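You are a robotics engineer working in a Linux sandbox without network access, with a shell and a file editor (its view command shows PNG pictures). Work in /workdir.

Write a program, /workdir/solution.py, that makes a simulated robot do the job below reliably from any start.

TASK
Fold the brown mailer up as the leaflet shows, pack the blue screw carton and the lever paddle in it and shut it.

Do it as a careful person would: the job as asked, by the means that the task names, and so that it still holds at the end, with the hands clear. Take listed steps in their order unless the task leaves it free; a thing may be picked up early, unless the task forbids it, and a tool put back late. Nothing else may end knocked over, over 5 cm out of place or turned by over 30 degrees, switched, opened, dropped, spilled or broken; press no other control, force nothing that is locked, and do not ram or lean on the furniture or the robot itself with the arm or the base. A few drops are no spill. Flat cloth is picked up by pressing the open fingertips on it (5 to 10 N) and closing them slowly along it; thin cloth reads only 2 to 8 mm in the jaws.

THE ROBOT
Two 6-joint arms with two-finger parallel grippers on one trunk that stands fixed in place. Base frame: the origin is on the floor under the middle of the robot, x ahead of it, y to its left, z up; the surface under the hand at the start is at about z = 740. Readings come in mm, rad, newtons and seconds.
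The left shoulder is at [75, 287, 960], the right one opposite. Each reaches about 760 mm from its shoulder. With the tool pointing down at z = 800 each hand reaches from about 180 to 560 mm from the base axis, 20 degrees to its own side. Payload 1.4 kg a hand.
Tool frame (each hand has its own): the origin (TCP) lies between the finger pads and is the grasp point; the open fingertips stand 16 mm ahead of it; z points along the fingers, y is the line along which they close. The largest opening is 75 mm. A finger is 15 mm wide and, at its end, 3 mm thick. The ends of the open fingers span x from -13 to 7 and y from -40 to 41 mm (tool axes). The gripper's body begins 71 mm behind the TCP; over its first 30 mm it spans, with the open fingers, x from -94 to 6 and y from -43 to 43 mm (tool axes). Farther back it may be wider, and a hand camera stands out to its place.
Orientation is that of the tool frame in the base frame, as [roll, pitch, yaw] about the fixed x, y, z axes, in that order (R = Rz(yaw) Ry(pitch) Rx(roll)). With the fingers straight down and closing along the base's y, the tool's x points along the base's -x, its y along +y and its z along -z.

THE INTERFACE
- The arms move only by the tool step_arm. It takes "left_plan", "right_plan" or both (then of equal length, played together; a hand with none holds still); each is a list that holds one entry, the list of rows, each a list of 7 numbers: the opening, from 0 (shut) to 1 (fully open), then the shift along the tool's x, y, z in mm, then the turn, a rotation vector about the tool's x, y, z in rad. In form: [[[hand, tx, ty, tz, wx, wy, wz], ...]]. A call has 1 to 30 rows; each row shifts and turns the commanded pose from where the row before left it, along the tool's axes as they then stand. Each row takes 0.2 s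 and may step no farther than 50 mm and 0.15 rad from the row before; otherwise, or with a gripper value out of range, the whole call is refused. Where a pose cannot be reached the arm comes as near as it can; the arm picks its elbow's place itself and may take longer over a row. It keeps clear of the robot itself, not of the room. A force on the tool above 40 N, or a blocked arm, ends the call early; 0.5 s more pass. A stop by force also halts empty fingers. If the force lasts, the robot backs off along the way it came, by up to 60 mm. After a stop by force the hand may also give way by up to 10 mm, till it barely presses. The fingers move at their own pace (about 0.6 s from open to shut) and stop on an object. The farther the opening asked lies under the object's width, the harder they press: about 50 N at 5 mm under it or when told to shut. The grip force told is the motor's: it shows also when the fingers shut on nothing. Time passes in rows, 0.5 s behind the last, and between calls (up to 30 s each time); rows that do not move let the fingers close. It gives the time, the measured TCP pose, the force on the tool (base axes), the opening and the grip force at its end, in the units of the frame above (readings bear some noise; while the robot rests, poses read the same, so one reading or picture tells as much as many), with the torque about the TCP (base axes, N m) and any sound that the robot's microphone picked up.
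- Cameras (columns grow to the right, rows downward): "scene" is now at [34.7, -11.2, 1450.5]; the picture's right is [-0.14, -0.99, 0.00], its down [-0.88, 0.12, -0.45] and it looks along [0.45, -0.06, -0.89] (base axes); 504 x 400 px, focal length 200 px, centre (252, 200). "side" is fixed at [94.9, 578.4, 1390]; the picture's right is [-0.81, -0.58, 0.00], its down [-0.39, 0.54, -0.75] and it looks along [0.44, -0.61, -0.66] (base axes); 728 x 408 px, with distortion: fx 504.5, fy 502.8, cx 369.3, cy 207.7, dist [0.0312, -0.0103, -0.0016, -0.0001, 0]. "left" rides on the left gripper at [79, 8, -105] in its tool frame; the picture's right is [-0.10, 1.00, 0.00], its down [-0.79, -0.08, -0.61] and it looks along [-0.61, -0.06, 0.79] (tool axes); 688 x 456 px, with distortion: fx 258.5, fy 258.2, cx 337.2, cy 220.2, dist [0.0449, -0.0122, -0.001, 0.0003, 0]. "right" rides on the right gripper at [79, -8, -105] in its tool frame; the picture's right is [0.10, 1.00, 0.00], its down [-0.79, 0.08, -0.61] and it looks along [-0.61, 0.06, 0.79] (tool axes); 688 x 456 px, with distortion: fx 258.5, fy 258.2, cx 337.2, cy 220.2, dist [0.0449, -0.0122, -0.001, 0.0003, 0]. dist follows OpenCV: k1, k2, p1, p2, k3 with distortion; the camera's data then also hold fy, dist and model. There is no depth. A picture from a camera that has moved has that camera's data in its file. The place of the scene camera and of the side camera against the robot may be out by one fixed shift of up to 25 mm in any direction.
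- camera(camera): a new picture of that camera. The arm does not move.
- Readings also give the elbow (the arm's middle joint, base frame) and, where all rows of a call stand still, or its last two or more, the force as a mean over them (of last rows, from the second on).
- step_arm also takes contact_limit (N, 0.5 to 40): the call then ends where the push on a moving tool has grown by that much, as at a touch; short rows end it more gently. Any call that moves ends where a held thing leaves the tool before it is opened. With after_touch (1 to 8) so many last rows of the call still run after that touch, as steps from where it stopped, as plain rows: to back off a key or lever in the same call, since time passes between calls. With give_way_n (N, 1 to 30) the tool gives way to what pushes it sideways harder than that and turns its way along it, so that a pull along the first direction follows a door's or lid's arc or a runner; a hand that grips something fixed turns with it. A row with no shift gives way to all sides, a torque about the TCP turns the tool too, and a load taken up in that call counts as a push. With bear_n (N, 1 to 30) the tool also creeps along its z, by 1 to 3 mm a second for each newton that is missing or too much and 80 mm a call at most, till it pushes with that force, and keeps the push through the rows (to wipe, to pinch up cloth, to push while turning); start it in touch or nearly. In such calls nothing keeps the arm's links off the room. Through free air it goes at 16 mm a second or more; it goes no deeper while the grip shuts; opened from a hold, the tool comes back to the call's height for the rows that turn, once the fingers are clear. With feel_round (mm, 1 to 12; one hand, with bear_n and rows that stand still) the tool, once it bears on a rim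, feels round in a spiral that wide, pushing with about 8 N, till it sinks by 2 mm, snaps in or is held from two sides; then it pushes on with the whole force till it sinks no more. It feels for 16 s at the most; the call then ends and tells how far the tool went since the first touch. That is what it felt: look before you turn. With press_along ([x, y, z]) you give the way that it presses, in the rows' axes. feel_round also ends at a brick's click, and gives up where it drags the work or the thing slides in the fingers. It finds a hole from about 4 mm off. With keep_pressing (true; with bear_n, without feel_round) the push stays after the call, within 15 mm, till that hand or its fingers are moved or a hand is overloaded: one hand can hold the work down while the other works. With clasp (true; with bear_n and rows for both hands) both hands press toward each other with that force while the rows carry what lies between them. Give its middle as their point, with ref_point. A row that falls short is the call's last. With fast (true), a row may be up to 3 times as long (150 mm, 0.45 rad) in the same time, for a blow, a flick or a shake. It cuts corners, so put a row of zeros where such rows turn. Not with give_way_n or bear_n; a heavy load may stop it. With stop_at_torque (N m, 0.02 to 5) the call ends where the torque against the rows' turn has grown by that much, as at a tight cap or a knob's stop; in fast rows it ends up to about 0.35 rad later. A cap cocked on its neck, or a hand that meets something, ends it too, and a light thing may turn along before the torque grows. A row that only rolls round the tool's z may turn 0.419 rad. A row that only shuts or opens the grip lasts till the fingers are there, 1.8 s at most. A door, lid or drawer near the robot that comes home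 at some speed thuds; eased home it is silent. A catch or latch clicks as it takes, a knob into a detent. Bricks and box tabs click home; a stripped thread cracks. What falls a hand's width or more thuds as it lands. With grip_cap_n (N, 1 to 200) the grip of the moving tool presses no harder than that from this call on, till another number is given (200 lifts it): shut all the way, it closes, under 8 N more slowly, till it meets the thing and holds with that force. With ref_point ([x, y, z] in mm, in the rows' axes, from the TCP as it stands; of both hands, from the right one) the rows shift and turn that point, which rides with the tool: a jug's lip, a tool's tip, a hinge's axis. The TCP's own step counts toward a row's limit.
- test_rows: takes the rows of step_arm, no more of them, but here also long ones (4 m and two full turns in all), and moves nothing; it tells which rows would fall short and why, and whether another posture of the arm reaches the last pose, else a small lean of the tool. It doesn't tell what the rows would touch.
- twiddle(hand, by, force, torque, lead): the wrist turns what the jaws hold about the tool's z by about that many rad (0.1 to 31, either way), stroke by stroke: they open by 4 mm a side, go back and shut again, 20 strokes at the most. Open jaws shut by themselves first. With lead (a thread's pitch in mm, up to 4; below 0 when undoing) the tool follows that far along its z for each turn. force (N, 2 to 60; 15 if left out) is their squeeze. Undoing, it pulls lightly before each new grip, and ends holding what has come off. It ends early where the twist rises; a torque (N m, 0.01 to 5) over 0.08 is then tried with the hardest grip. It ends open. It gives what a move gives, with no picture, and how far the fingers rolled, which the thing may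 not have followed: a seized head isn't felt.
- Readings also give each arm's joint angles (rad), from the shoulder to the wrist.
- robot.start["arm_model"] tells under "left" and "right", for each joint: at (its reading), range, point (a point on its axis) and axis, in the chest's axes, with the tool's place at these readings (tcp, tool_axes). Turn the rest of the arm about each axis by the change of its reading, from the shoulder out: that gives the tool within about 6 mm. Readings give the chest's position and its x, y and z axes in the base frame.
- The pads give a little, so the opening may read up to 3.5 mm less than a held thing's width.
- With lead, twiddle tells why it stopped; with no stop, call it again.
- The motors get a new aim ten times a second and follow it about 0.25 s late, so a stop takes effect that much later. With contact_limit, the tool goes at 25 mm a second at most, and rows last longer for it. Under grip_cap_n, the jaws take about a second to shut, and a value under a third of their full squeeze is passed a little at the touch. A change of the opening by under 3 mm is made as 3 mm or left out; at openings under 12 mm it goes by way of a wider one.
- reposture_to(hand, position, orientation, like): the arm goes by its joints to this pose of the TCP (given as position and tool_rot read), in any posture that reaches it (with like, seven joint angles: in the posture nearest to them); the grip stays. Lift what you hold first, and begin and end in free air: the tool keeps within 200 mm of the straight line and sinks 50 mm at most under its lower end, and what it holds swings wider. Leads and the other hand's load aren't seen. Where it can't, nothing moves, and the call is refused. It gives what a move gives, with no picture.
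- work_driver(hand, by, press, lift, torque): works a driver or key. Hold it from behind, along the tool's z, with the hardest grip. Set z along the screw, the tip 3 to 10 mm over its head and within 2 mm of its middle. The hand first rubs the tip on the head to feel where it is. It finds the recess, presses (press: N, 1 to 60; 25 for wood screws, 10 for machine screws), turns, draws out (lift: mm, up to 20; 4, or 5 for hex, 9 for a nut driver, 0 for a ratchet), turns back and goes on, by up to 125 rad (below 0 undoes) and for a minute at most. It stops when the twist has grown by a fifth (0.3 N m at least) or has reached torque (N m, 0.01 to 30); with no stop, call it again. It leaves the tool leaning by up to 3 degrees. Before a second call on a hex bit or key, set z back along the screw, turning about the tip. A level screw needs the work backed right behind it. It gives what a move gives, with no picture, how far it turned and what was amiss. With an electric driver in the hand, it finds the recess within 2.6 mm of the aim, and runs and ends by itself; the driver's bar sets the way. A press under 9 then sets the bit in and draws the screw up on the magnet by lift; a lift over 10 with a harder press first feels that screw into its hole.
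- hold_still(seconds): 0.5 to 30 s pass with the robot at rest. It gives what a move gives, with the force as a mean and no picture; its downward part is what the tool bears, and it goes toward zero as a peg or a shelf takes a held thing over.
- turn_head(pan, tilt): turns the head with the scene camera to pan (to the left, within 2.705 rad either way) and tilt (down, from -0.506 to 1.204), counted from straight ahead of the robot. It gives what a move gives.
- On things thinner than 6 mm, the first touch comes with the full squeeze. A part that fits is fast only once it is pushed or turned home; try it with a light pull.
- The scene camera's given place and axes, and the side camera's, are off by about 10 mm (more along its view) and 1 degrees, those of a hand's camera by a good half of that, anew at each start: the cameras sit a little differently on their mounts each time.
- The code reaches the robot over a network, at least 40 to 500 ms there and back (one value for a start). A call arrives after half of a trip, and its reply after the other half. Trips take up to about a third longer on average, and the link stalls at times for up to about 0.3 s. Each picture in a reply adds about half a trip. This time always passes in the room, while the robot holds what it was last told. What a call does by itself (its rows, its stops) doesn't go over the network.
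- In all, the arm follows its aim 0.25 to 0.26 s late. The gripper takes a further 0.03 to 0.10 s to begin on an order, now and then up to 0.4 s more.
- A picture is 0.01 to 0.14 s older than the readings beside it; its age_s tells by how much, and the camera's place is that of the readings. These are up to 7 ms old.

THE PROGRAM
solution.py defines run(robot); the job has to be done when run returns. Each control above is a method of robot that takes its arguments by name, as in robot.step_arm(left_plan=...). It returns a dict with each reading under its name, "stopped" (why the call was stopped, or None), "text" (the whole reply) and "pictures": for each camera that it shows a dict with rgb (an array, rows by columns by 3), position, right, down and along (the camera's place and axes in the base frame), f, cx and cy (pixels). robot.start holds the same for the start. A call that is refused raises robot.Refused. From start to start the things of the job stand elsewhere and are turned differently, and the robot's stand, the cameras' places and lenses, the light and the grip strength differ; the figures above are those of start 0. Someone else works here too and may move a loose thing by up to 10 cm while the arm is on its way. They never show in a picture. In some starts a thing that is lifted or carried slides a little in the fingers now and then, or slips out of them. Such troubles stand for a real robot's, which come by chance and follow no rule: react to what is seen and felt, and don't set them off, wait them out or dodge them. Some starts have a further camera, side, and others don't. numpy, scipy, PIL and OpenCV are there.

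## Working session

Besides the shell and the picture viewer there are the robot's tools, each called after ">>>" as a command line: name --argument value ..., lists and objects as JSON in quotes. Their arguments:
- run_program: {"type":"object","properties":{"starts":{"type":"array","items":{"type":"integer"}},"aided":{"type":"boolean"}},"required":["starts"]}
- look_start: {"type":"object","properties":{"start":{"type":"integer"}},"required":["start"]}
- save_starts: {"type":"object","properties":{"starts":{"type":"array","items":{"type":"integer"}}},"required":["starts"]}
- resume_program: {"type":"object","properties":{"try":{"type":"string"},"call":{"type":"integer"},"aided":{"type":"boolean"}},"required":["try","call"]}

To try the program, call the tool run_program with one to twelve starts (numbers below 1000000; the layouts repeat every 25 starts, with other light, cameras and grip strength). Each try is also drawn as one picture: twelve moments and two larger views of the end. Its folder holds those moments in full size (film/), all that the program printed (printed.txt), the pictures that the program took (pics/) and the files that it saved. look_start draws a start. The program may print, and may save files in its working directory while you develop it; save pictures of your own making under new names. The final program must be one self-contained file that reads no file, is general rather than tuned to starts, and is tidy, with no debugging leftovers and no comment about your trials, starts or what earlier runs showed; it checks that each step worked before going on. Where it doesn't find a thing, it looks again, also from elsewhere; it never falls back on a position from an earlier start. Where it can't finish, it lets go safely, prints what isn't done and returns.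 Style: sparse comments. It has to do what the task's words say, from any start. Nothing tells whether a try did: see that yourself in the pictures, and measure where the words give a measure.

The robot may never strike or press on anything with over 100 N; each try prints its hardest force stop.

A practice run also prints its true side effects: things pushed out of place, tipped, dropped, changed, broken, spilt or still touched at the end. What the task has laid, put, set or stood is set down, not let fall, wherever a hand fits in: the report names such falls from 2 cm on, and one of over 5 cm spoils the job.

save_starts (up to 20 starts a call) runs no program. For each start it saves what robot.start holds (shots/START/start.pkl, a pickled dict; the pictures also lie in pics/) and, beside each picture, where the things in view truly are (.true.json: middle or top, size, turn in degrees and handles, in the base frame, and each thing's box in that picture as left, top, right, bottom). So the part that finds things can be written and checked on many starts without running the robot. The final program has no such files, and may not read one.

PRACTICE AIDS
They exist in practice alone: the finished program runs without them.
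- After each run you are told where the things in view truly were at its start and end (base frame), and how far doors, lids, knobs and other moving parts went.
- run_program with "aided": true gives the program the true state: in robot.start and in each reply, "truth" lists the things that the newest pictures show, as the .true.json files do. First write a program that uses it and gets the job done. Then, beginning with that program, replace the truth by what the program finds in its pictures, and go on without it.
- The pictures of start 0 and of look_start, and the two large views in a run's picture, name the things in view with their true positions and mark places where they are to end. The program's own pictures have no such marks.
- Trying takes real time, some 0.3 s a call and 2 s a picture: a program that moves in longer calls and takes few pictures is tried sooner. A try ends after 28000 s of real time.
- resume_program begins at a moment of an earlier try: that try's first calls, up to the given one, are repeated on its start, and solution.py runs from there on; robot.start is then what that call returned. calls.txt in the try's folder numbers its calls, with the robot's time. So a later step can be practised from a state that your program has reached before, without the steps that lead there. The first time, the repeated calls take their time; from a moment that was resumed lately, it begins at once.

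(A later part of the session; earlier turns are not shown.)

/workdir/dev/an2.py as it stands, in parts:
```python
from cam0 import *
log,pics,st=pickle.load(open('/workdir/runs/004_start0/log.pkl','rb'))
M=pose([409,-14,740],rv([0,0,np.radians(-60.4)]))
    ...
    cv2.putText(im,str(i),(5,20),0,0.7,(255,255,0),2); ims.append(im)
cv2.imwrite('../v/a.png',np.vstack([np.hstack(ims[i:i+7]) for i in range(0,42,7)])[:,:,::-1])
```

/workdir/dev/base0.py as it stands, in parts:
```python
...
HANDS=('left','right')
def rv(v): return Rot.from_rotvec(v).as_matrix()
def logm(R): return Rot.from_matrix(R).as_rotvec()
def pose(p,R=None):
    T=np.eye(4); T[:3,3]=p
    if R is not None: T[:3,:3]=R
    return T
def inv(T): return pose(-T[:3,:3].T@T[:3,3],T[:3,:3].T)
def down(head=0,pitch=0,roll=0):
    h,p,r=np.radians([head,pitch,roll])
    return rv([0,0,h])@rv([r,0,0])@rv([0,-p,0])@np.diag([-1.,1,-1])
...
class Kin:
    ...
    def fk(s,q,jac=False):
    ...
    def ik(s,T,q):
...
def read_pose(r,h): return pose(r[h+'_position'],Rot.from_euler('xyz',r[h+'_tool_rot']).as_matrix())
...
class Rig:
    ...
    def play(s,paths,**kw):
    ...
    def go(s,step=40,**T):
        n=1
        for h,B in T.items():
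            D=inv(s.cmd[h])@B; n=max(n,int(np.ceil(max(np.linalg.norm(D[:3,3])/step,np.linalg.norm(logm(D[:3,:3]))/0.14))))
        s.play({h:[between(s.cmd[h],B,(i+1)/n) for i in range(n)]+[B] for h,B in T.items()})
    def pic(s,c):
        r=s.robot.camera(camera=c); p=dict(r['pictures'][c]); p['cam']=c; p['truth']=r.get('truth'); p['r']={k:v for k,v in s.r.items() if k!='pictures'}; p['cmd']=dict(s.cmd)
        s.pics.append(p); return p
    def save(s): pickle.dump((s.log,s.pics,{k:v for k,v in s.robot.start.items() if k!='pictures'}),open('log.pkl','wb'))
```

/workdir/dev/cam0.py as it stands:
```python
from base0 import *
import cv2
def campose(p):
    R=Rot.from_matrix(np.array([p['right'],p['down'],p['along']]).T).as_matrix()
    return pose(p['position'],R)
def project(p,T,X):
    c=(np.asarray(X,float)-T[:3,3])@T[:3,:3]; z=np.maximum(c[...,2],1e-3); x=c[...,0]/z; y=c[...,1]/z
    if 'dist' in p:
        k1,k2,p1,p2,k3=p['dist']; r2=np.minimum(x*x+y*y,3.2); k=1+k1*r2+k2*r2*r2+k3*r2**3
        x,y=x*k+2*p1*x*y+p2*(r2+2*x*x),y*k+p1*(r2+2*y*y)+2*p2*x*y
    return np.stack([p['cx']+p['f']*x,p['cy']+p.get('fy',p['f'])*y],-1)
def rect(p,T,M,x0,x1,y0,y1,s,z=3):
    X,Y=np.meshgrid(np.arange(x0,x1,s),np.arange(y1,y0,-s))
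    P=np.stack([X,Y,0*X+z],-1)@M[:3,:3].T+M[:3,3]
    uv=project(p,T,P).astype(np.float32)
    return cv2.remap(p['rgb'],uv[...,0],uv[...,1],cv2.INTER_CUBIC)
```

View /workdir/v/a.png

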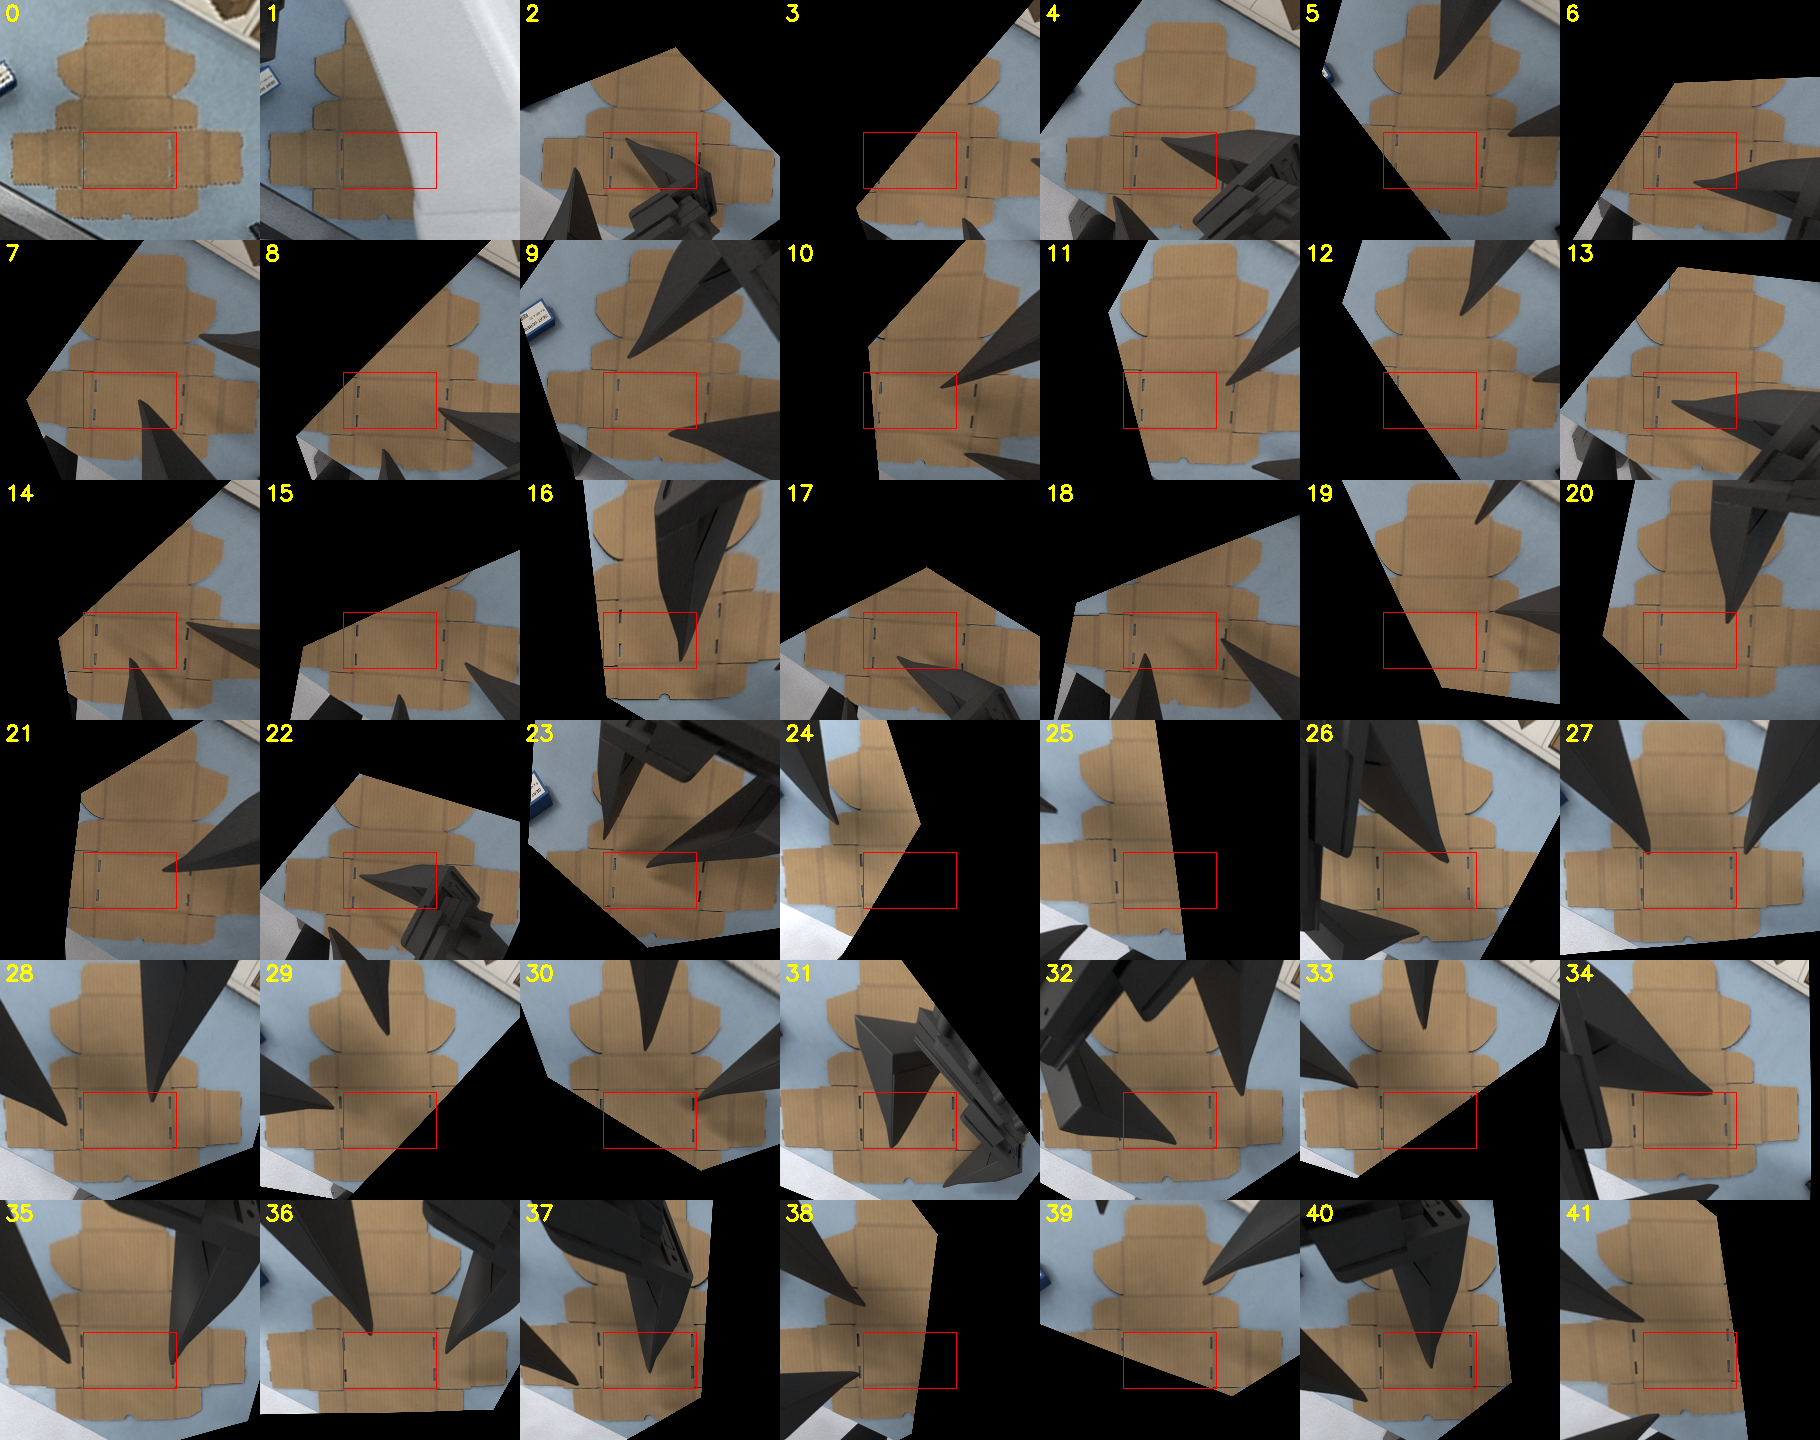

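```bash
cd /workdir/dev; cat > an3.py <<'E'
from cam0 import *
log,pics,st=pickle.load(open('/workdir/runs/004_start0/log.pkl','rb'))
M=pose([409,-14,740],rv([0,0,np.radians(-60.4)]))
p=pics[30]; s=1/3
im=rect(p,campose(p),M,-260,260,-160,320,s)
for x in range(-250,260,50): cv2.line(im,(int((x+260)/s),0),(int((x+260)/s),20),(255,0,0)); cv2.putText(im,str(x),(int((x+260)/s),35),0,0.5,(255,0,0))
cv2.imwrite('../v/a.png',im[:,:,::-1])
E
python3 an3.py
```

```text
(no output)
```

View /workdir/v/a.png

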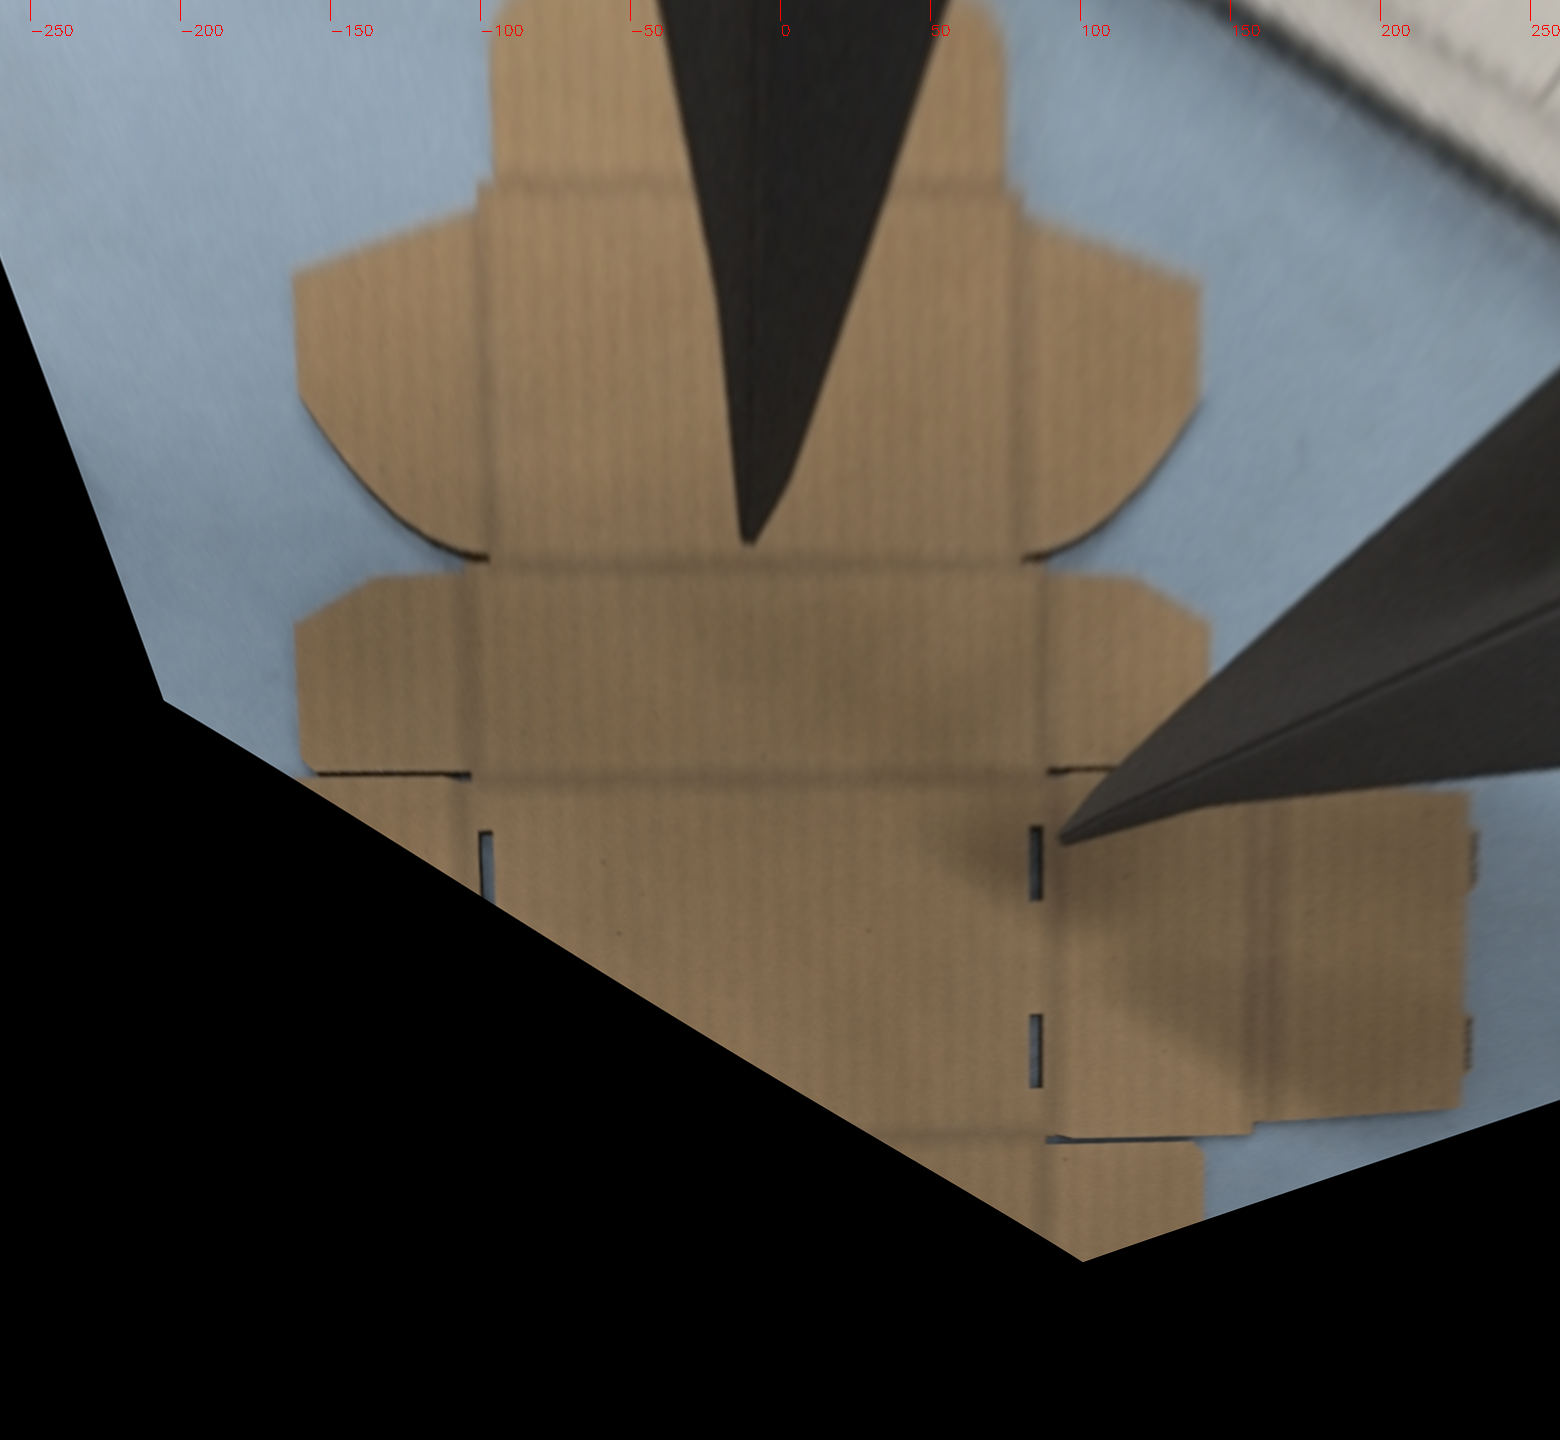

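```bash
cd /workdir/dev; cat > an3.py <<'E'
from cam0 import *
from scipy.optimize import least_squares
log,pics,st=pickle.load(open('/workdir/runs/004_start0/log.pkl','rb'))
M=pose([409,-14,740],rv([0,0,np.radians(-60.4)]))
p=pics[30]; s=1/3; T=campose(p)
C=np.array([[483,187,-82.3,231.1],[1015,192,82.3,231.1],[490,567,-82.3,121.4],[1022,566,82.3,121.4],[468,783,-90,56.5],[1046,778,90,56.5],[1057,1131,93.2,-56.5],[1252,1128,158.4,-56.5]])
W=lambda xy:np.c_[xy,np.full(len(xy),3)]@M[:3,:3].T+M[:3,3]
uv=project(p,T,W(np.c_[C[:,0]*s-260,320-C[:,1]*s]))
f=lambda x:(project(p,T@pose(x[:3],rv(x[3:])),W(C[:,2:]))-uv).ravel()
r=least_squares(f,np.zeros(6)); print(r.x,r.fun.round(1))
T=T@pose(r.x[:3],rv(r.x[3:]))
s=1/4
im=rect(p,T,M,-150,240,-80,300,s)
for x in range(-140,240,10):
  for y in range(-80,300,10): cv2.circle(im,(int((x+150)/s),int((300-y)/s)),2 if x%50==0 and y%50==0 else 1,(255,0,0),-1)
cv2.imwrite('../v/a.png',im[:,:,::-1])
E
python3 an3.py
```

```text
[ 1.53682918e+00 -8.12735333e-01  1.07612499e+01  1.02736658e-02
 -3.78983170e-02 -7.30434729e-03] [ 2.1 -1.3 -0.6 -0.3  0.5  0.1  1.2 -0.3 -1.8  1.9  1.2  0.1 -0.5 -1.3
 -0.4  0.4]
```

View /workdir/v/a.png

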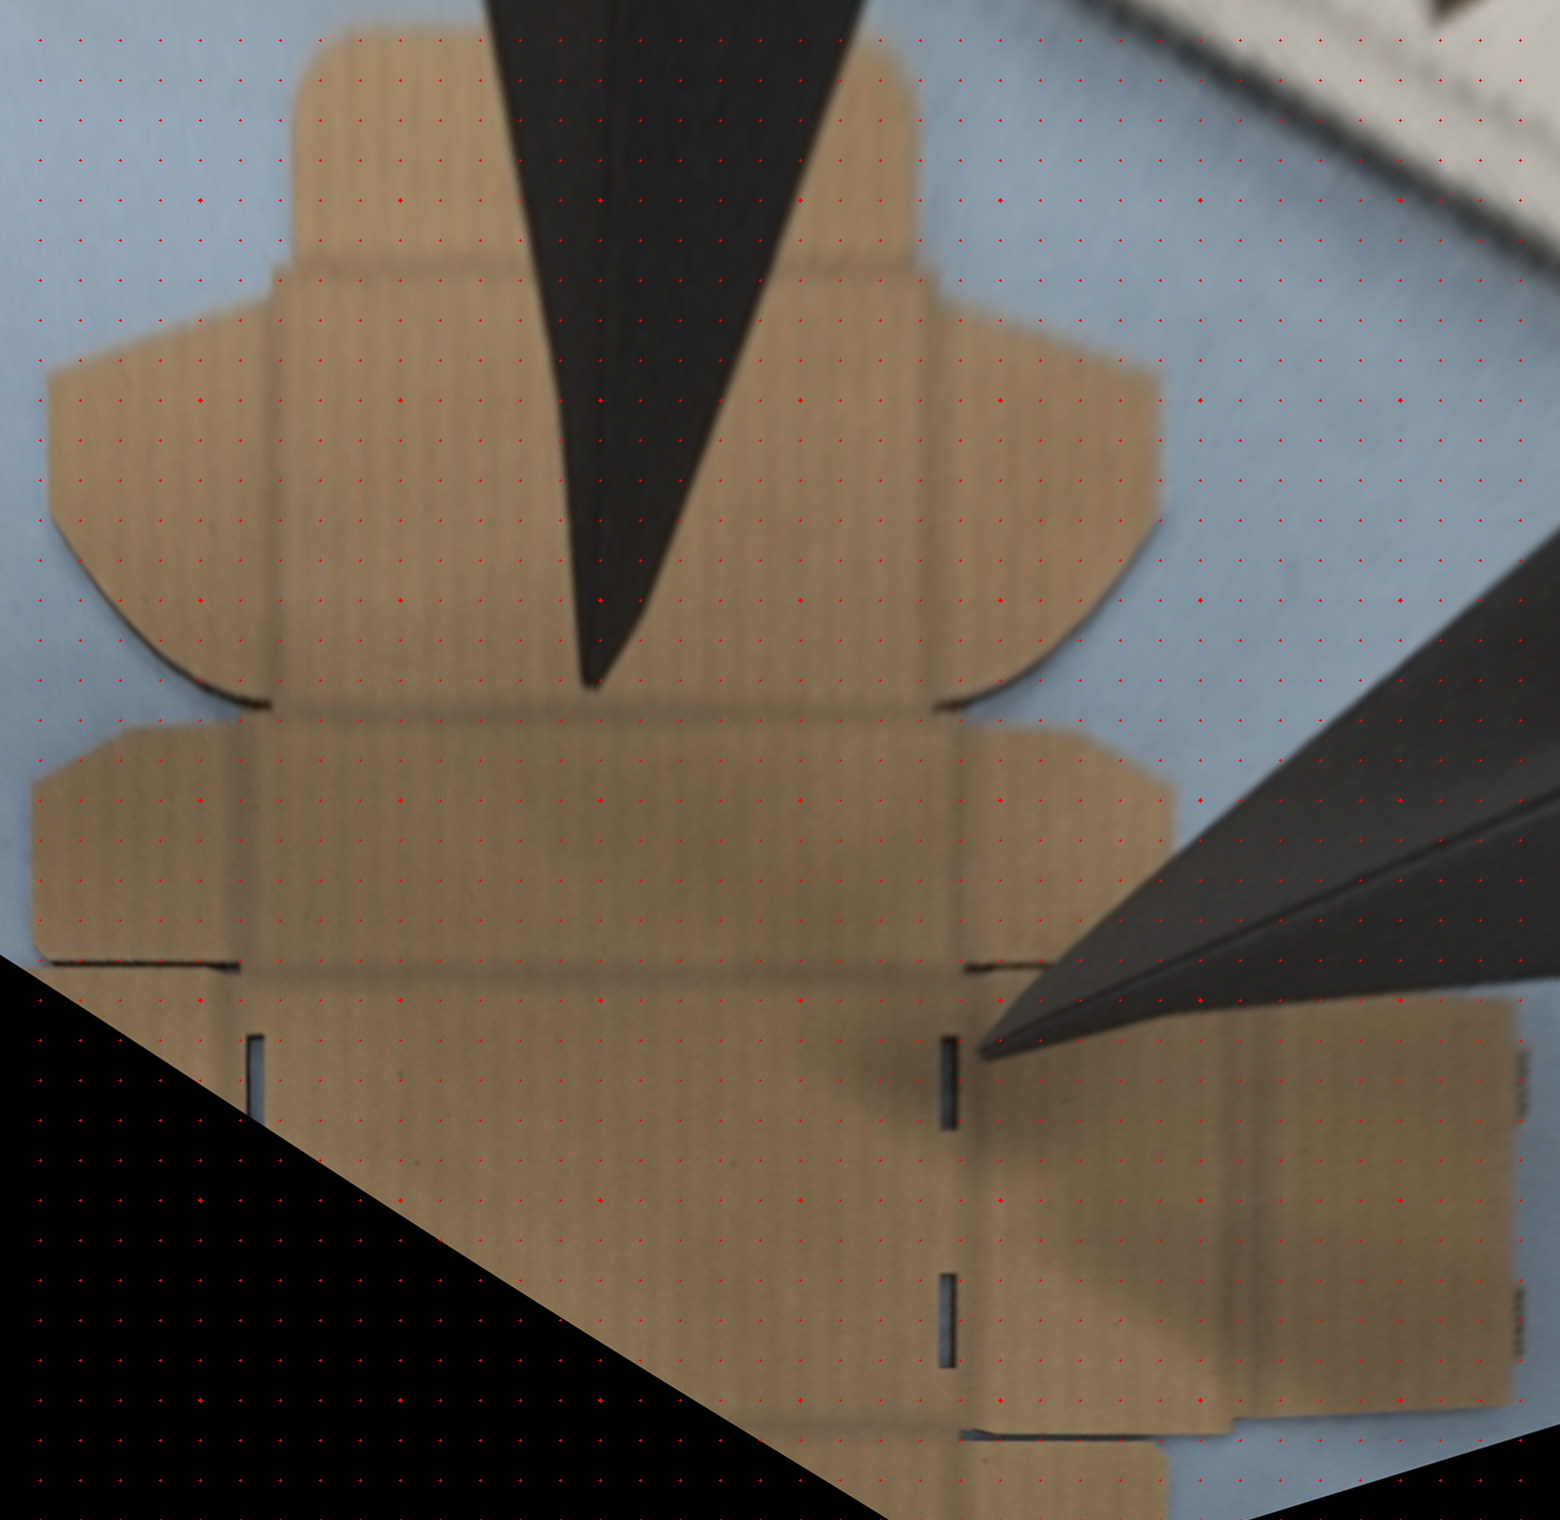

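```bash
cd /workdir/dev; cat > fit0.py <<'E'
from cam0 import *
from scipy.optimize import least_squares
from scipy.ndimage import map_coordinates
HALF=[[(12,-121.4),(88,-121.4)],[(93,-118.5),(120,-117.5),(141,-104),(141,-64)],[(144,-58),(157,-58)],[(160,-54.3),(227.5,-51),(227.5,-41)],[(227.5,-17),(227.5,17)],
 [(227.5,41),(227.5,51),(160,54.3)],[(157,58),(144,58)],[(141,64),(141,104),(120,117.5),(105,118)],[(100,129.5),(110,137),(125,153),(138,170),(138,204),(84,222.5)],[(77,234),(77,270),(71.5,283.5),(58,289.5),(0,289.5)]]
def outline(step=4):
    P=[];N=[]
    for L in HALF:
        L=np.array(L,float)
        for a,b in zip(L,L[1:]):
            d=np.linalg.norm(b-a); n=max(1,int(d/step)); t=(b-a)/d
            for k in range(n):
                x=a+(b-a)*(k+.5)/n
                for s in (1,-1): P.append([s*x[0],x[1],3]); N.append([s*t[1],-t[0],0])
    return np.array(P),np.array(N)
OP,ON=outline()
def edges(p,T,P,N,reach):
    im=p['rgb'].astype(np.float32); w=cv2.GaussianBlur(im[...,0]-im[...,2],(0,0),0.7); lum=im.sum(2)/3+8
    P=P.copy(); facing=((T[:3,3]-P)*N).sum(1)>0; P[facing,2]-=1.5
    uv=project(p,T,P); t=project(p,T,P+np.cross([0,0,1],N))-uv; n=np.c_[t[:,1],-t[:,0]]; n/=np.linalg.norm(n,axis=1)[:,None]+1e-9
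    n*=np.sign(((project(p,T,P+N)-uv)*n).sum(1))[:,None]
    s=np.arange(-reach-3,reach+3.1,0.5); S=(uv[:,None]+n[:,None]*s[None,:,None]).astype(np.float32)
    f=lambda a:cv2.remap(a,S[...,0],S[...,1],cv2.INTER_LINEAR,borderValue=np.nan)
    W=f(w); C=W/f(lum)
    g=(W[:,4:-8]-W[:,8:-4]); ok=(C[:,:-12]>0.25)&(C[:,12:]<-0.1)
    gg=np.where(ok,np.nan_to_num(g),0); k=np.clip(gg.argmax(1),1,g.shape[1]-2); i=np.arange(len(k))
    a,b,c=g[i,k-1],g[i,k],g[i,k+1]; off=s[6:-6][k]+0.5*np.clip(0.5*(a-c)/(a-2*b+c-1e-6),-1,1)
    good=(gg[i,k]>8)&np.isfinite(off)&(((P-T[:3,3])@T[:3,2])>30)
    return P[good],(uv+n*off[:,None])[good],n[good],good
def pnp(p,T):
    for reach in (40,25,12,5,3):
        P,uv,n,good=edges(p,T,OP,ON,reach)
        if len(P)<20: return None
        f=lambda x:np.r_[((project(p,T@pose(x[:3],rv(x[3:])),P)-uv)*n).sum(1),x[:3]/20,x[3:]*10]
        r=least_squares(f,np.zeros(6),loss='cauchy',f_scale=max(.6,reach/6),x_scale=[1,1,1,.005,.005,.005]); T=T@pose(r.x[:3],rv(r.x[3:]))
    return T,r,len(P),np.median(np.abs(r.fun)),(P,uv,n)
if __name__=='__main__':
    np.set_printoptions(precision=1,suppress=True,linewidth=200)
    log,pics,st=pickle.load(open('/workdir/runs/004_start0/log.pkl','rb'))
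    M=pose([409,-14,740],rv([0,0,np.radians(-60.4)])); ims=[];out=[]
    for i,p in enumerate(pics):
        T0=inv(M)@campose(p); o=pnp(p,T0)
        if o is None: continue
        T,r,n,e,_=o; sd=np.sqrt(np.diag(np.linalg.inv(r.jac.T@r.jac)))
        if p['cam'] in HANDS:
            H=read_pose(p['r'],p['cam']); Ht=M@T@inv(campose(p))@H; D=inv(H)@Ht
            print(i,p['cam'],n,round(e,2),'sd',sd[:3].max().round(1),'tool',D[:3,3],np.degrees(logm(D[:3,:3])),'base',Ht[:3,3]-H[:3,3],np.degrees(logm(Ht[:3,:3]@H[:3,:3].T)))
            if sd[:3].max()<2 and e<.6:
                im=rect(p,T,np.eye(4),-240,240.01,-130,300,1/3).astype(np.float32); im[im.sum(2)<215]=np.nan
                ims+= [im[:,720:].astype(np.float16),im[:,720::-1].astype(np.float16)]
    S=sum(np.nan_to_num(i).astype(np.float32) for i in ims)/(1e-3+sum(np.isfinite(i).astype(np.float32) for i in ims))
    im=np.clip((S-60)*2,0,255).astype(np.uint8)
    for x,y,_ in OP: cv2.circle(im,(int(round(x*3)),int(round((300-y)*3))),1,(255,0,0),-1)
    for x,y in [(93.2,0),(158.4,0),(165.2,0),(40,56.5),(40,-56.5),(40,121.4),(40,231.1),(82.3,180),(90,90),(90,-90)]: cv2.circle(im,(int(round(x*3)),int(round((300-y)*3))),2,(0,255,0),-1)
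    cv2.imwrite('../v/a.png',im[:,:,::-1])
E
python3 fit0.py
```

```text
2 left 180 0.34 sd 0.6 tool [17.9  1.   3.8] [ 2.9 -0.3 -2.2] base [10.3 15.   2.7] [0.9 1.8 3.1]
3 left 153 0.22 sd 3.7 tool [23.7  3.8  2.8] [ 3.1  1.9 -1.5] base [ 7.3 23.1 -0.5] [1.5 2.9 2.2]
4 left 242 0.17 sd 0.8 tool [14.1  5.1  3.4] [ 3.   2.2 -1.4] base [ 6.2 13.3  4.8] [1.8 1.7 3.1]
5 left 214 0.29 sd 0.9 tool [11.1  9.8 -6. ] [ 1.   3.6 -2.8] base [-7.7 13.7  2.7] [0.1 4.3 1.9]
6 left 136 0.16 sd 1.6 tool [19.2  7.  -1.4] [ 2.9  1.8 -3.2] base [ 6.3 19.4  1.4] [1.9 2.9 3.1]
7 left 229 0.28 sd 0.7 tool [15.   2.   2.8] [ 3.3  1.3 -1.7] base [ 3.4 14.9 -0.8] [0.9 3.2 2.2]
8 left 162 0.27 sd 1.6 tool [20.1  0.7  5.9] [ 2.8  1.9 -1.4] base [ 6.8 19.8 -0. ] [1.5 1.9 2.6]
9 left 258 0.16 sd 0.8 tool [ 9.7  9.9 -5.8] [ 1.5  3.2 -2.8] base [-1.8 14.   5.2] [0.8 3.6 2.5]
10 left 139 0.19 sd 2.0 tool [17.9 12.9 -6.6] [ 1.3  3.  -3.4] base [-1.4 22.9 -1.6] [1.3 4.  2.2]
11 left 246 0.26 sd 1.3 tool [15.3 15.  -1.7] [ 0.7  3.6 -2.3] base [-2.3 21.4  0.2] [1.4 3.4 2.4]
12 left 216 0.29 sd 1.1 tool [10.8 13.4 -7.1] [ 1.   3.4 -3.1] base [-5.5 17.6  2.6] [0.2 4.1 2.2]
13 left 222 0.2 sd 0.7 tool [18.1  5.4 -0.6] [ 3.3  1.8 -2.6] base [ 6.6 17.4  3.7] [1.8 2.8 3.1]
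14 left 154 0.23 sd 2.0 tool [19.9 -0.7  0.3] [ 2.8  1.2 -2.2] base [ 4.  19.3 -2.7] [1.  3.  2.1]
15 left 143 0.16 sd 1.3 tool [22.4 -2.4  1.8] [ 2.5  0.5 -3.1] base [ 9.6 20.4 -1.7] [1.4 2.1 3.2]
16 left 211 0.23 sd 1.0 tool [ 7.5 21.3 -3.2] [-1.6  3.5 -2.2] base [-7.7 20.1 -7.6] [0.9 4.2 1. ]
17 left 132 0.22 sd 1.2 tool [19.1  3.5 -0.3] [ 3.   0.4 -2.9] base [11.6 15.4  2.4] [1.9 2.  3.2]
18 left 181 0.21 sd 0.6 tool [16.7 -3.  -0.2] [ 3.2 -0.3 -2.5] base [ 6.8 15.2 -3. ] [0.9 3.5 1.8]
19 left 171 0.22 sd 1.2 tool [14.7 14.6  3.3] [ 0.9  3.4 -1.3] base [-5.3 20.2 -1.7] [0.  3.1 2.2]
20 left 242 0.25 sd 1.3 tool [ 8.3 12.6 -6.8] [-0.3  3.7 -3.2] base [-6.2 15.2  2.4] [1.  4.5 1.7]
21 left 173 0.17 sd 0.7 tool [13.8  7.5 -6.3] [ 2.5  2.3 -3.4] base [ 0.9 16.9  1.2] [1.3 4.2 2.1]
22 left 189 0.29 sd 0.5 tool [17.8  8.5 -1.3] [ 3.3  1.3 -2.7] base [ 9.8 16.   6.1] [1.7 2.1 3.5]
23 left 138 0.19 sd 0.6 tool [ 9.6 10.5 -5.3] [ 0.2  3.8 -2.5] base [-8.5 11.8  4.5] [0.1 3.9 2.2]
24 right 126 0.21 sd 1.6 tool [ 6.  -2.6  3.7] [-0.8  3.4  2.1] base [ 1.2 -4.7 -5.8] [-3.6  1.7 -1. ]
25 right 170 0.14 sd 2.4 tool [8.2 7.6 6.6] [-3.   2.4  1.6] base [ -1.3  -8.1 -10.1] [-3.4  1.9 -1.5]
26 right 169 0.24 sd 1.1 tool [ 0.5 -2.5  7.2] [-0.1  2.9  0.7] base [ 4.7 -2.4 -5.4] [-2.5 -0.1 -1.7]
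27 right 266 0.23 sd 1.6 tool [-4.3 -0.8  7.2] [1.6 1.7 1.1] base [ 4.3  1.6 -7. ] [-2.2  0.7 -1.1]
28 right 248 0.23 sd 1.0 tool [-3.7 -2.4  6.6] [1.4 1.9 1.7] base [ 4.2  0.9 -6.7] [-2.4  0.3 -1.6]
29 right 200 0.26 sd 1.0 tool [ 3.1 -3.5  8.6] [-0.1  2.7  0.6] base [ 4.9 -4.3 -7.4] [-2.2  0.9 -1.4]
30 right 175 0.24 sd 0.8 tool [-5.1 -0.8 10.5] [2.5 0.6 1.1] base [ 7.4  0.1 -9.1] [-2.1  1.1 -1.5]
31 right 178 0.19 sd 0.7 tool [-8.7  1.3  3. ] [1.6 1.1 2. ] base [ 6.2  2.3 -6.6] [-2.2  1.6 -0.5]
32 right 173 0.13 sd 1.1 tool [-0.7 -0.3  7.8] [0.6 1.9 1.3] base [ 1.2 -1.8 -7.5] [-1.8  0.  -1.5]
33 right 201 0.21 sd 0.7 tool [ 2.7 -5.1 10.1] [0.5 2.7 0.4] base [ 6.  -4.4 -8.9] [-2.3  1.1 -1.2]
34 right 238 0.23 sd 1.2 tool [0.6 5.6 8.9] [-1.8  3.   0.3] base [-0.6 -5.6 -9. ] [-3.  -0.1 -1.8]
35 right 225 0.24 sd 1.0 tool [-4.3  2.3  4.6] [1.  2.2 1.8] base [ 0.9  5.4 -3.9] [-2.5  1.4 -0.9]
36 right 206 0.31 sd 0.8 tool [-4.2  3.2  4.9] [1.1 2.2 1.8] base [ 1.7  5.8 -3.9] [-2.2  1.9 -1. ]
37 right 141 0.23 sd 1.1 tool [-0.2 -4.4  3.9] [0.3 2.8 2.2] base [ 2.2 -1.  -5.4] [-2.9  1.9 -0.8]
38 right 117 0.17 sd 1.6 tool [7.9 3.2 8.6] [-2.2  3.2  0.9] base [ 0.9 -7.6 -9.4] [-3.5  1.3 -1.4]
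39 right 196 0.21 sd 1.7 tool [-4.6 -1.8 11.5] [2.5 0.6 1.1] base [  6.5   1.3 -10.6] [-2.4  0.7 -1.4]
40 right 156 0.28 sd 1.4 tool [-0.9 -3.8  5.5] [0.3 2.7 1.9] base [ 2.7 -1.2 -6.1] [-2.9  1.  -1.4]
41 right 165 0.18 sd 2.2 tool [4.2 8.4 6.7] [-3.3  2.3  1.3] base [-4.4 -6.6 -8.3] [-3.6  1.8 -1.2]
42 right 137 0.18 sd 2.2 tool [ 3.7 11.1  7. ] [-3.8  1.6  1.7] base [ -5.4  -6.3 -10.8] [-3.6  2.4 -1.1]
43 right 280 0.22 sd 1.5 tool [-4.1 -0.   7.1] [1.5 1.5 0.9] base [ 4.5  1.7 -6.6] [-1.9  0.6 -1.1]
44 right 226 0.24 sd 1.2 tool [-6.3 -2.7  9.8] [2.4 0.4 1.2] base [ 7.9 -1.5 -8.8] [-2.   1.1 -1.4]
45 right 216 0.25 sd 1.3 tool [-7.8 -1.1  8.4] [2.4 0.1 1.7] base [ 7.8 -0.4 -8.5] [-2.3  0.9 -1.6]
46 left 182 0.17 sd 1.6 tool [18.3  4.  -5.4] [ 2.5  1.3 -3.5] base [ 3.5 19.1 -0.9] [1.2 3.6 2.5]
47 left 182 0.18 sd 1.6 tool [18.2  4.2 -5.4] [ 2.6  1.3 -3.5] base [ 3.9 19.1 -0.8] [1.2 3.6 2.4]
48 left 182 0.19 sd 1.5 tool [18.4  3.9 -5.3] [ 2.5  1.2 -3.5] base [ 3.6 19.1 -1. ] [1.2 3.6 2.5]
49 right 244 0.23 sd 0.6 tool [0.8 3.5 4.7] [-1.7  3.   1.7] base [-3.7 -0.8 -4.5] [-3.   1.8 -1.6]
```

View /workdir/v/a.png

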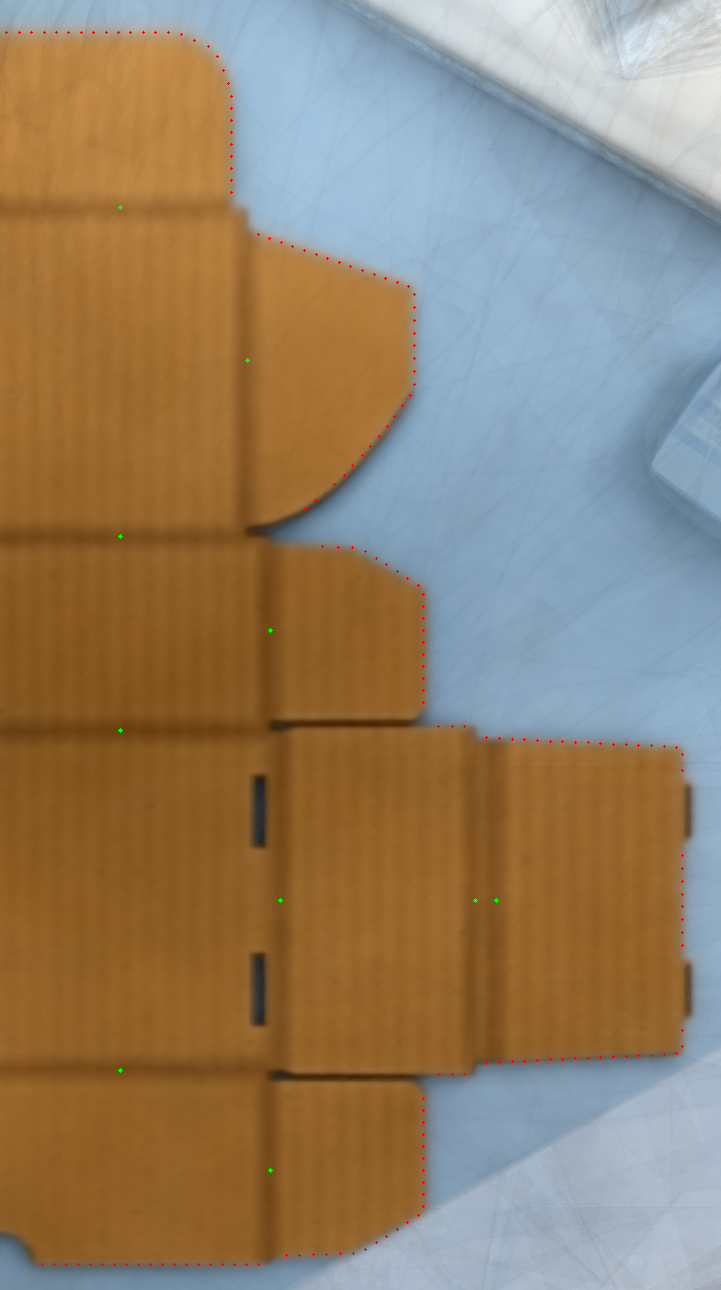

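```bash
cd /workdir/dev
cat > an4.py <<'E'
from fit0 import *
np.set_printoptions(precision=1,suppress=True,linewidth=200)
log,pics,st=pickle.load(open('/workdir/runs/004_start0/log.pkl','rb'))
M=pose([409,-14,740],rv([0,0,np.radians(-60.4)]))
ex=lambda x:pose(x[:3],rv(x[3:]/1000))
for h in HANDS:
    K=Kin(st['arm_model'][h],st); D=[]
    for p in pics:
        if p['cam']!=h: continue
        T,r,n,e,_=pnp(p,inv(M)@campose(p)); H=read_pose(p['r'],h); q=np.array(p['r'][h+'_joint angles'])[J]
        q,_=K.ik(H,q); qc,_=K.ik(p['cmd'][h],q)
        F,Jm=K.fk(q,True)
        com=F[:3,:3]@[-44,0,-130]; tau=-(Jm[2]+np.cross(Jm[3:].T,com)[:,2])
        D.append((q,inv(H)@campose(p),M@T,np.linalg.cholesky(r.jac.T@r.jac).T,np.tanh((qc-q)/0.005),tau))
    C=D[0][1]; print(C[:3,3])
    for name,sel in [('dq+cam','qc'),('base+cam','bc'),('all','bqc'),('+sag','bqcg'),('+lash','bqcl'),('+gain','bqck'),('q,sag','qcg'),('full','bqcglk')]:
        def un(x):
            d={k:np.zeros(6) for k in 'bqcglk'}
            for i,k in enumerate(sel): d[k]=x[6*i:6*i+6]
            return d
        def errs(x):
            d=un(x); E=[]; S=pose([400,0,800])
            for q,c,T,L,sg,tau in D:
                P=S@ex(d['b'])@inv(S)@K.fk(q+(d['q']+d['g']*tau/300+d['l']*sg+d['k']*(q-K.q0))/1000)@C@ex(d['c'])
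                e=C@inv(T)@P@inv(C); E.append(np.r_[e[:3,3],logm(e[:3,:3])*150])
            return np.array(E)
        r=least_squares(lambda x:np.r_[errs(x).ravel(),x/60],np.zeros(6*len(sel)))
        E=errs(r.x); print(h,name,'rms mm',np.sqrt((E**2).mean(0))[:3],'deg',np.degrees(np.sqrt((E**2).mean(0))[3:]/150).round(2).tolist()); print('     ',{k:v for k,v in un(r.x).items() if k in sel})
E
python3 an4.py
```

```text
[  79.4    8.6 -105.4]
left dq+cam rms mm [2.1 2.5 1. ] deg [0.28, 0.32, 0.24]
      {'q': array([-30.2,  29.4, -31.3,  47.7, -30.5,  10.6]), 'c': array([  2.8,  -1.6, -10.3,  16.1,   7.4,  -8.2])}
left base+cam rms mm [2.4 3.1 2.2] deg [0.43, 0.67, 0.36]
      {'b': array([ 0.3, 11.4, -3.4, 17.5, 35.3,  1.2]), 'c': array([ -0.5,  -3.4,  -8.6,  13.2,  16.1, -48. ])}
left all rms mm [1.5 1.4 1. ] deg [0.25, 0.23, 0.2]
      {'b': array([ 14.5,   5.2,   1.1,  -2.2, -22.2,   0. ]), 'q': array([ -6.2,  25.7, -15.5,  57.7, -41. ,  22.4]), 'c': array([  1.9,  -0.8, -11.1,  11.1,  15.3, -16.8])}
left +sag rms mm [1.4 1.2 0.9] deg [0.28, 0.21, 0.2]
      {'b': array([ 14.2,   5.3,   0.9,  -1.7, -19.9,  -0. ]), 'q': array([ -6.1,  10.2, -14.6,  57.2, -38.8,  22.4]), 'c': array([  1.9,  -1.6,  -9.6,  11.7,  13.6, -18.1]), 'g': array([ 0. ,  7.3, -0.7, 48.1, 16.2,  0. ])}
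left +lash rms mm [1.1 1.2 0.6] deg [0.22, 0.19, 0.14]
      {'b': array([ 13. ,   6.5,  -2.4,   5.6, -13.6,  -0.1]), 'q': array([ -6. ,  15.9, -10.2,  50.5, -41.2,  22.6]), 'c': array([  2.1,  -0.4, -11.5,  12. ,  15.2, -17.3]), 'l': array([-4.7, -1.6, -2.2,  0.8,  1.1,  0.2])}
left +gain rms mm [1.2 1.2 0.9] deg [0.25, 0.19, 0.2]
      {'b': array([11.6,  7.7, -6.6,  8.2, -8.6, -0.6]), 'q': array([ -5.3,  17.6, -17.7,  50.1, -39. ,  22.7]), 'c': array([  1.8,   1. , -12.6,  11.4,  14.7, -17.7]), 'k': array([-19.3,  -7.5,  -8.1,  -5.3,   5. ,   0. ])}
left q,sag rms mm [2.2 2.  1. ] deg [0.27, 0.38, 0.21]
      {'q': array([-31.1,  37.4, -46. ,  49.2, -30.5,  10. ]), 'c': array([ 2.5, -2. , -9.6, 16. ,  6.5, -8. ]), 'g': array([ -0. ,  -5.5,  13.1,  56.7, -55.4,   0. ])}
left full rms mm [0.7 0.9 0.5] deg [0.24, 0.12, 0.16]
      {'b': array([ 9.6,  9. ,  1.1,  9.4, -7.6, -0.4]), 'q': array([ -5.6,  38.6, -38.7,  40.4, -38.7,  23.1]), 'c': array([  2. ,  -0.4, -11.1,  11.8,  14.2, -18.5]), 'g': array([ 0. , -9.8, 28.7, 54.4,  0.4, -0.1]), 'l': array([-4.3, -1.5, -1.6,  1.3,  0.1, -0.5]), 'k': array([-14.9,   3.9,   3.9,  13. ,   3.2,   1.2])}
[  79.4   -7.9 -104.9]
right dq+cam rms mm [2.  2.7 1.3] deg [0.48, 0.33, 0.32]
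      {'q': array([ -9.7,  33.7, -43.3,  47.5,  29.5,   7.3]), 'c': array([ 5.6,  1.1,  7.2,  1.7,  4.6, 11.9])}
right base+cam rms mm [1.7 2.8 1.8] deg [0.65, 0.46, 0.31]
      {'b': array([  4.5,  -8.7,  -4.5, -38.9,   8.1,  -8.5]), 'c': array([ 5.8,  0.9,  5.5, 10. , -4.2, 18.3])}
right all rms mm [1.1 1.5 1.2] deg [0.35, 0.25, 0.32]
      {'b': array([ 13.4,   5.3,   5.2,   7.1, -28.2,   2.3]), 'q': array([ 0. , 24.7,  4.1, 41.9, 23.2, 13.3]), 'c': array([ 4.2,  1.6,  4.5, -5.9,  2.5, 18.1])}
right +sag rms mm [1.1 1.4 1. ] deg [0.3, 0.25, 0.3]
      {'b': array([ 15. ,   6.7,   0.5,   5.9, -26.7,   2.3]), 'q': array([ -0.1, -19.6,  34.7,  49.8,  23.9,  13.2]), 'c': array([ 4. ,  1.2,  5.2, -5.9,  3.7, 18.9]), 'g': array([  0. ,  19.6, -30.2,  48.6,  47.9,  -0. ])}
right +lash rms mm [0.9 1.1 0.8] deg [0.36, 0.27, 0.26]
      {'b': array([ 11. ,   3.3,   4. ,   7.1, -23.2,   2.1]), 'q': array([-0.3, 29.2, -7.4, 45.1, 25.8, 13.5]), 'c': array([ 4.6,  2.7,  5. , -5.3,  2.1, 17.9]), 'l': array([-5.4, -1.6, -0.9, -0.2, -2.3,  3.5])}
right +gain rms mm [0.8 1.2 1. ] deg [0.29, 0.26, 0.3]
      {'b': array([  9.3,   4.2,  -4.8,  -4.8, -14.6,   7.9]), 'q': array([ 6.5,  6.9,  1.6, 41.2, 23.5, 14.9]), 'c': array([ 4.2,  3.7,  3.6, -5.5,  2.6, 20.1]), 'k': array([-28.1,  -1. ,  -7. ,  -4. ,  -1.6,   4.3])}
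right q,sag rms mm [1.6 2.5 1.1] deg [0.43, 0.39, 0.3]
      {'q': array([ -9. ,  59.1, -69.3,  46.5,  30.1,   7.8]), 'c': array([ 5.5,  0.8,  6.7,  2.8,  4.1, 12.2]), 'g': array([ -0. , -17. ,  28.3,  39.2, -66.6,   0.1])}
right full rms mm [0.7 1.  0.6] deg [0.29, 0.29, 0.27]
      {'b': array([ 10.1,   4.1,  -4.9,  -3.6, -12. ,   4.5]), 'q': array([ 2.9,  6.1, 16.6, 36.9, 26.4, 13.9]), 'c': array([ 4.5,  4. ,  4. , -5.4,  3.4, 19.5]), 'g': array([  0. ,  -3.3, -10.8,  14.5,  -4.6,   0. ]), 'l': array([-3.6, -2.3, -0.7, -0. , -1.2,  2.4]), 'k': array([-14.9,  -0.2, -13.3,  -5.7,   1. ,   2.9])}
```

```bash
cd /workdir
cat > solution.py <<'E'
import sys; sys.path.insert(0,'/workdir/dev')
from base0 import *
def run(robot):
    g=Rig(robot)
    rng=np.random.default_rng(1)
    for k in range(8):
        T={h:pose(rng.uniform([280,100,830],[520,300,880])*[1,sg,1],down(-sg*rng.uniform(-20,40),rng.uniform(-20,20),rng.uniform(-15,15))) for h,sg in (('left',1),('right',-1))}
        g.go(**T)
        for i in range(8):
            P={}
            for h in HANDS:
                q0=g.kin[h].ik(g.cmd[h],g.q(h))[0]; qm=g.kin[h].ik(T[h],g.q(h))[0]
                q1=qm+0.06*rng.choice([-1,1],6)
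                P[h]=[g.kin[h].fk(q0+(q1-q0)*t) for t in np.linspace(0,1,7 if i%2 else 3)[1:]]
            g.play(P)
            g.play({h:[g.cmd[h]]*3 for h in HANDS})
    g.go(left=pose([380,80,960],down(-90,65)),right=pose([380,-90,830],down(0)));g.pic('left')
    g.go(right=pose([380,-90,830],down(45)));g.pic('left')
    g.go(right=pose([380,-110,830],down(90)));g.pic('left')
    g.grip['right']=0
    g.go(right=pose([380,-110,830],down(90)));g.pic('left')
    g.save()
E
```

```text
(no output)
```

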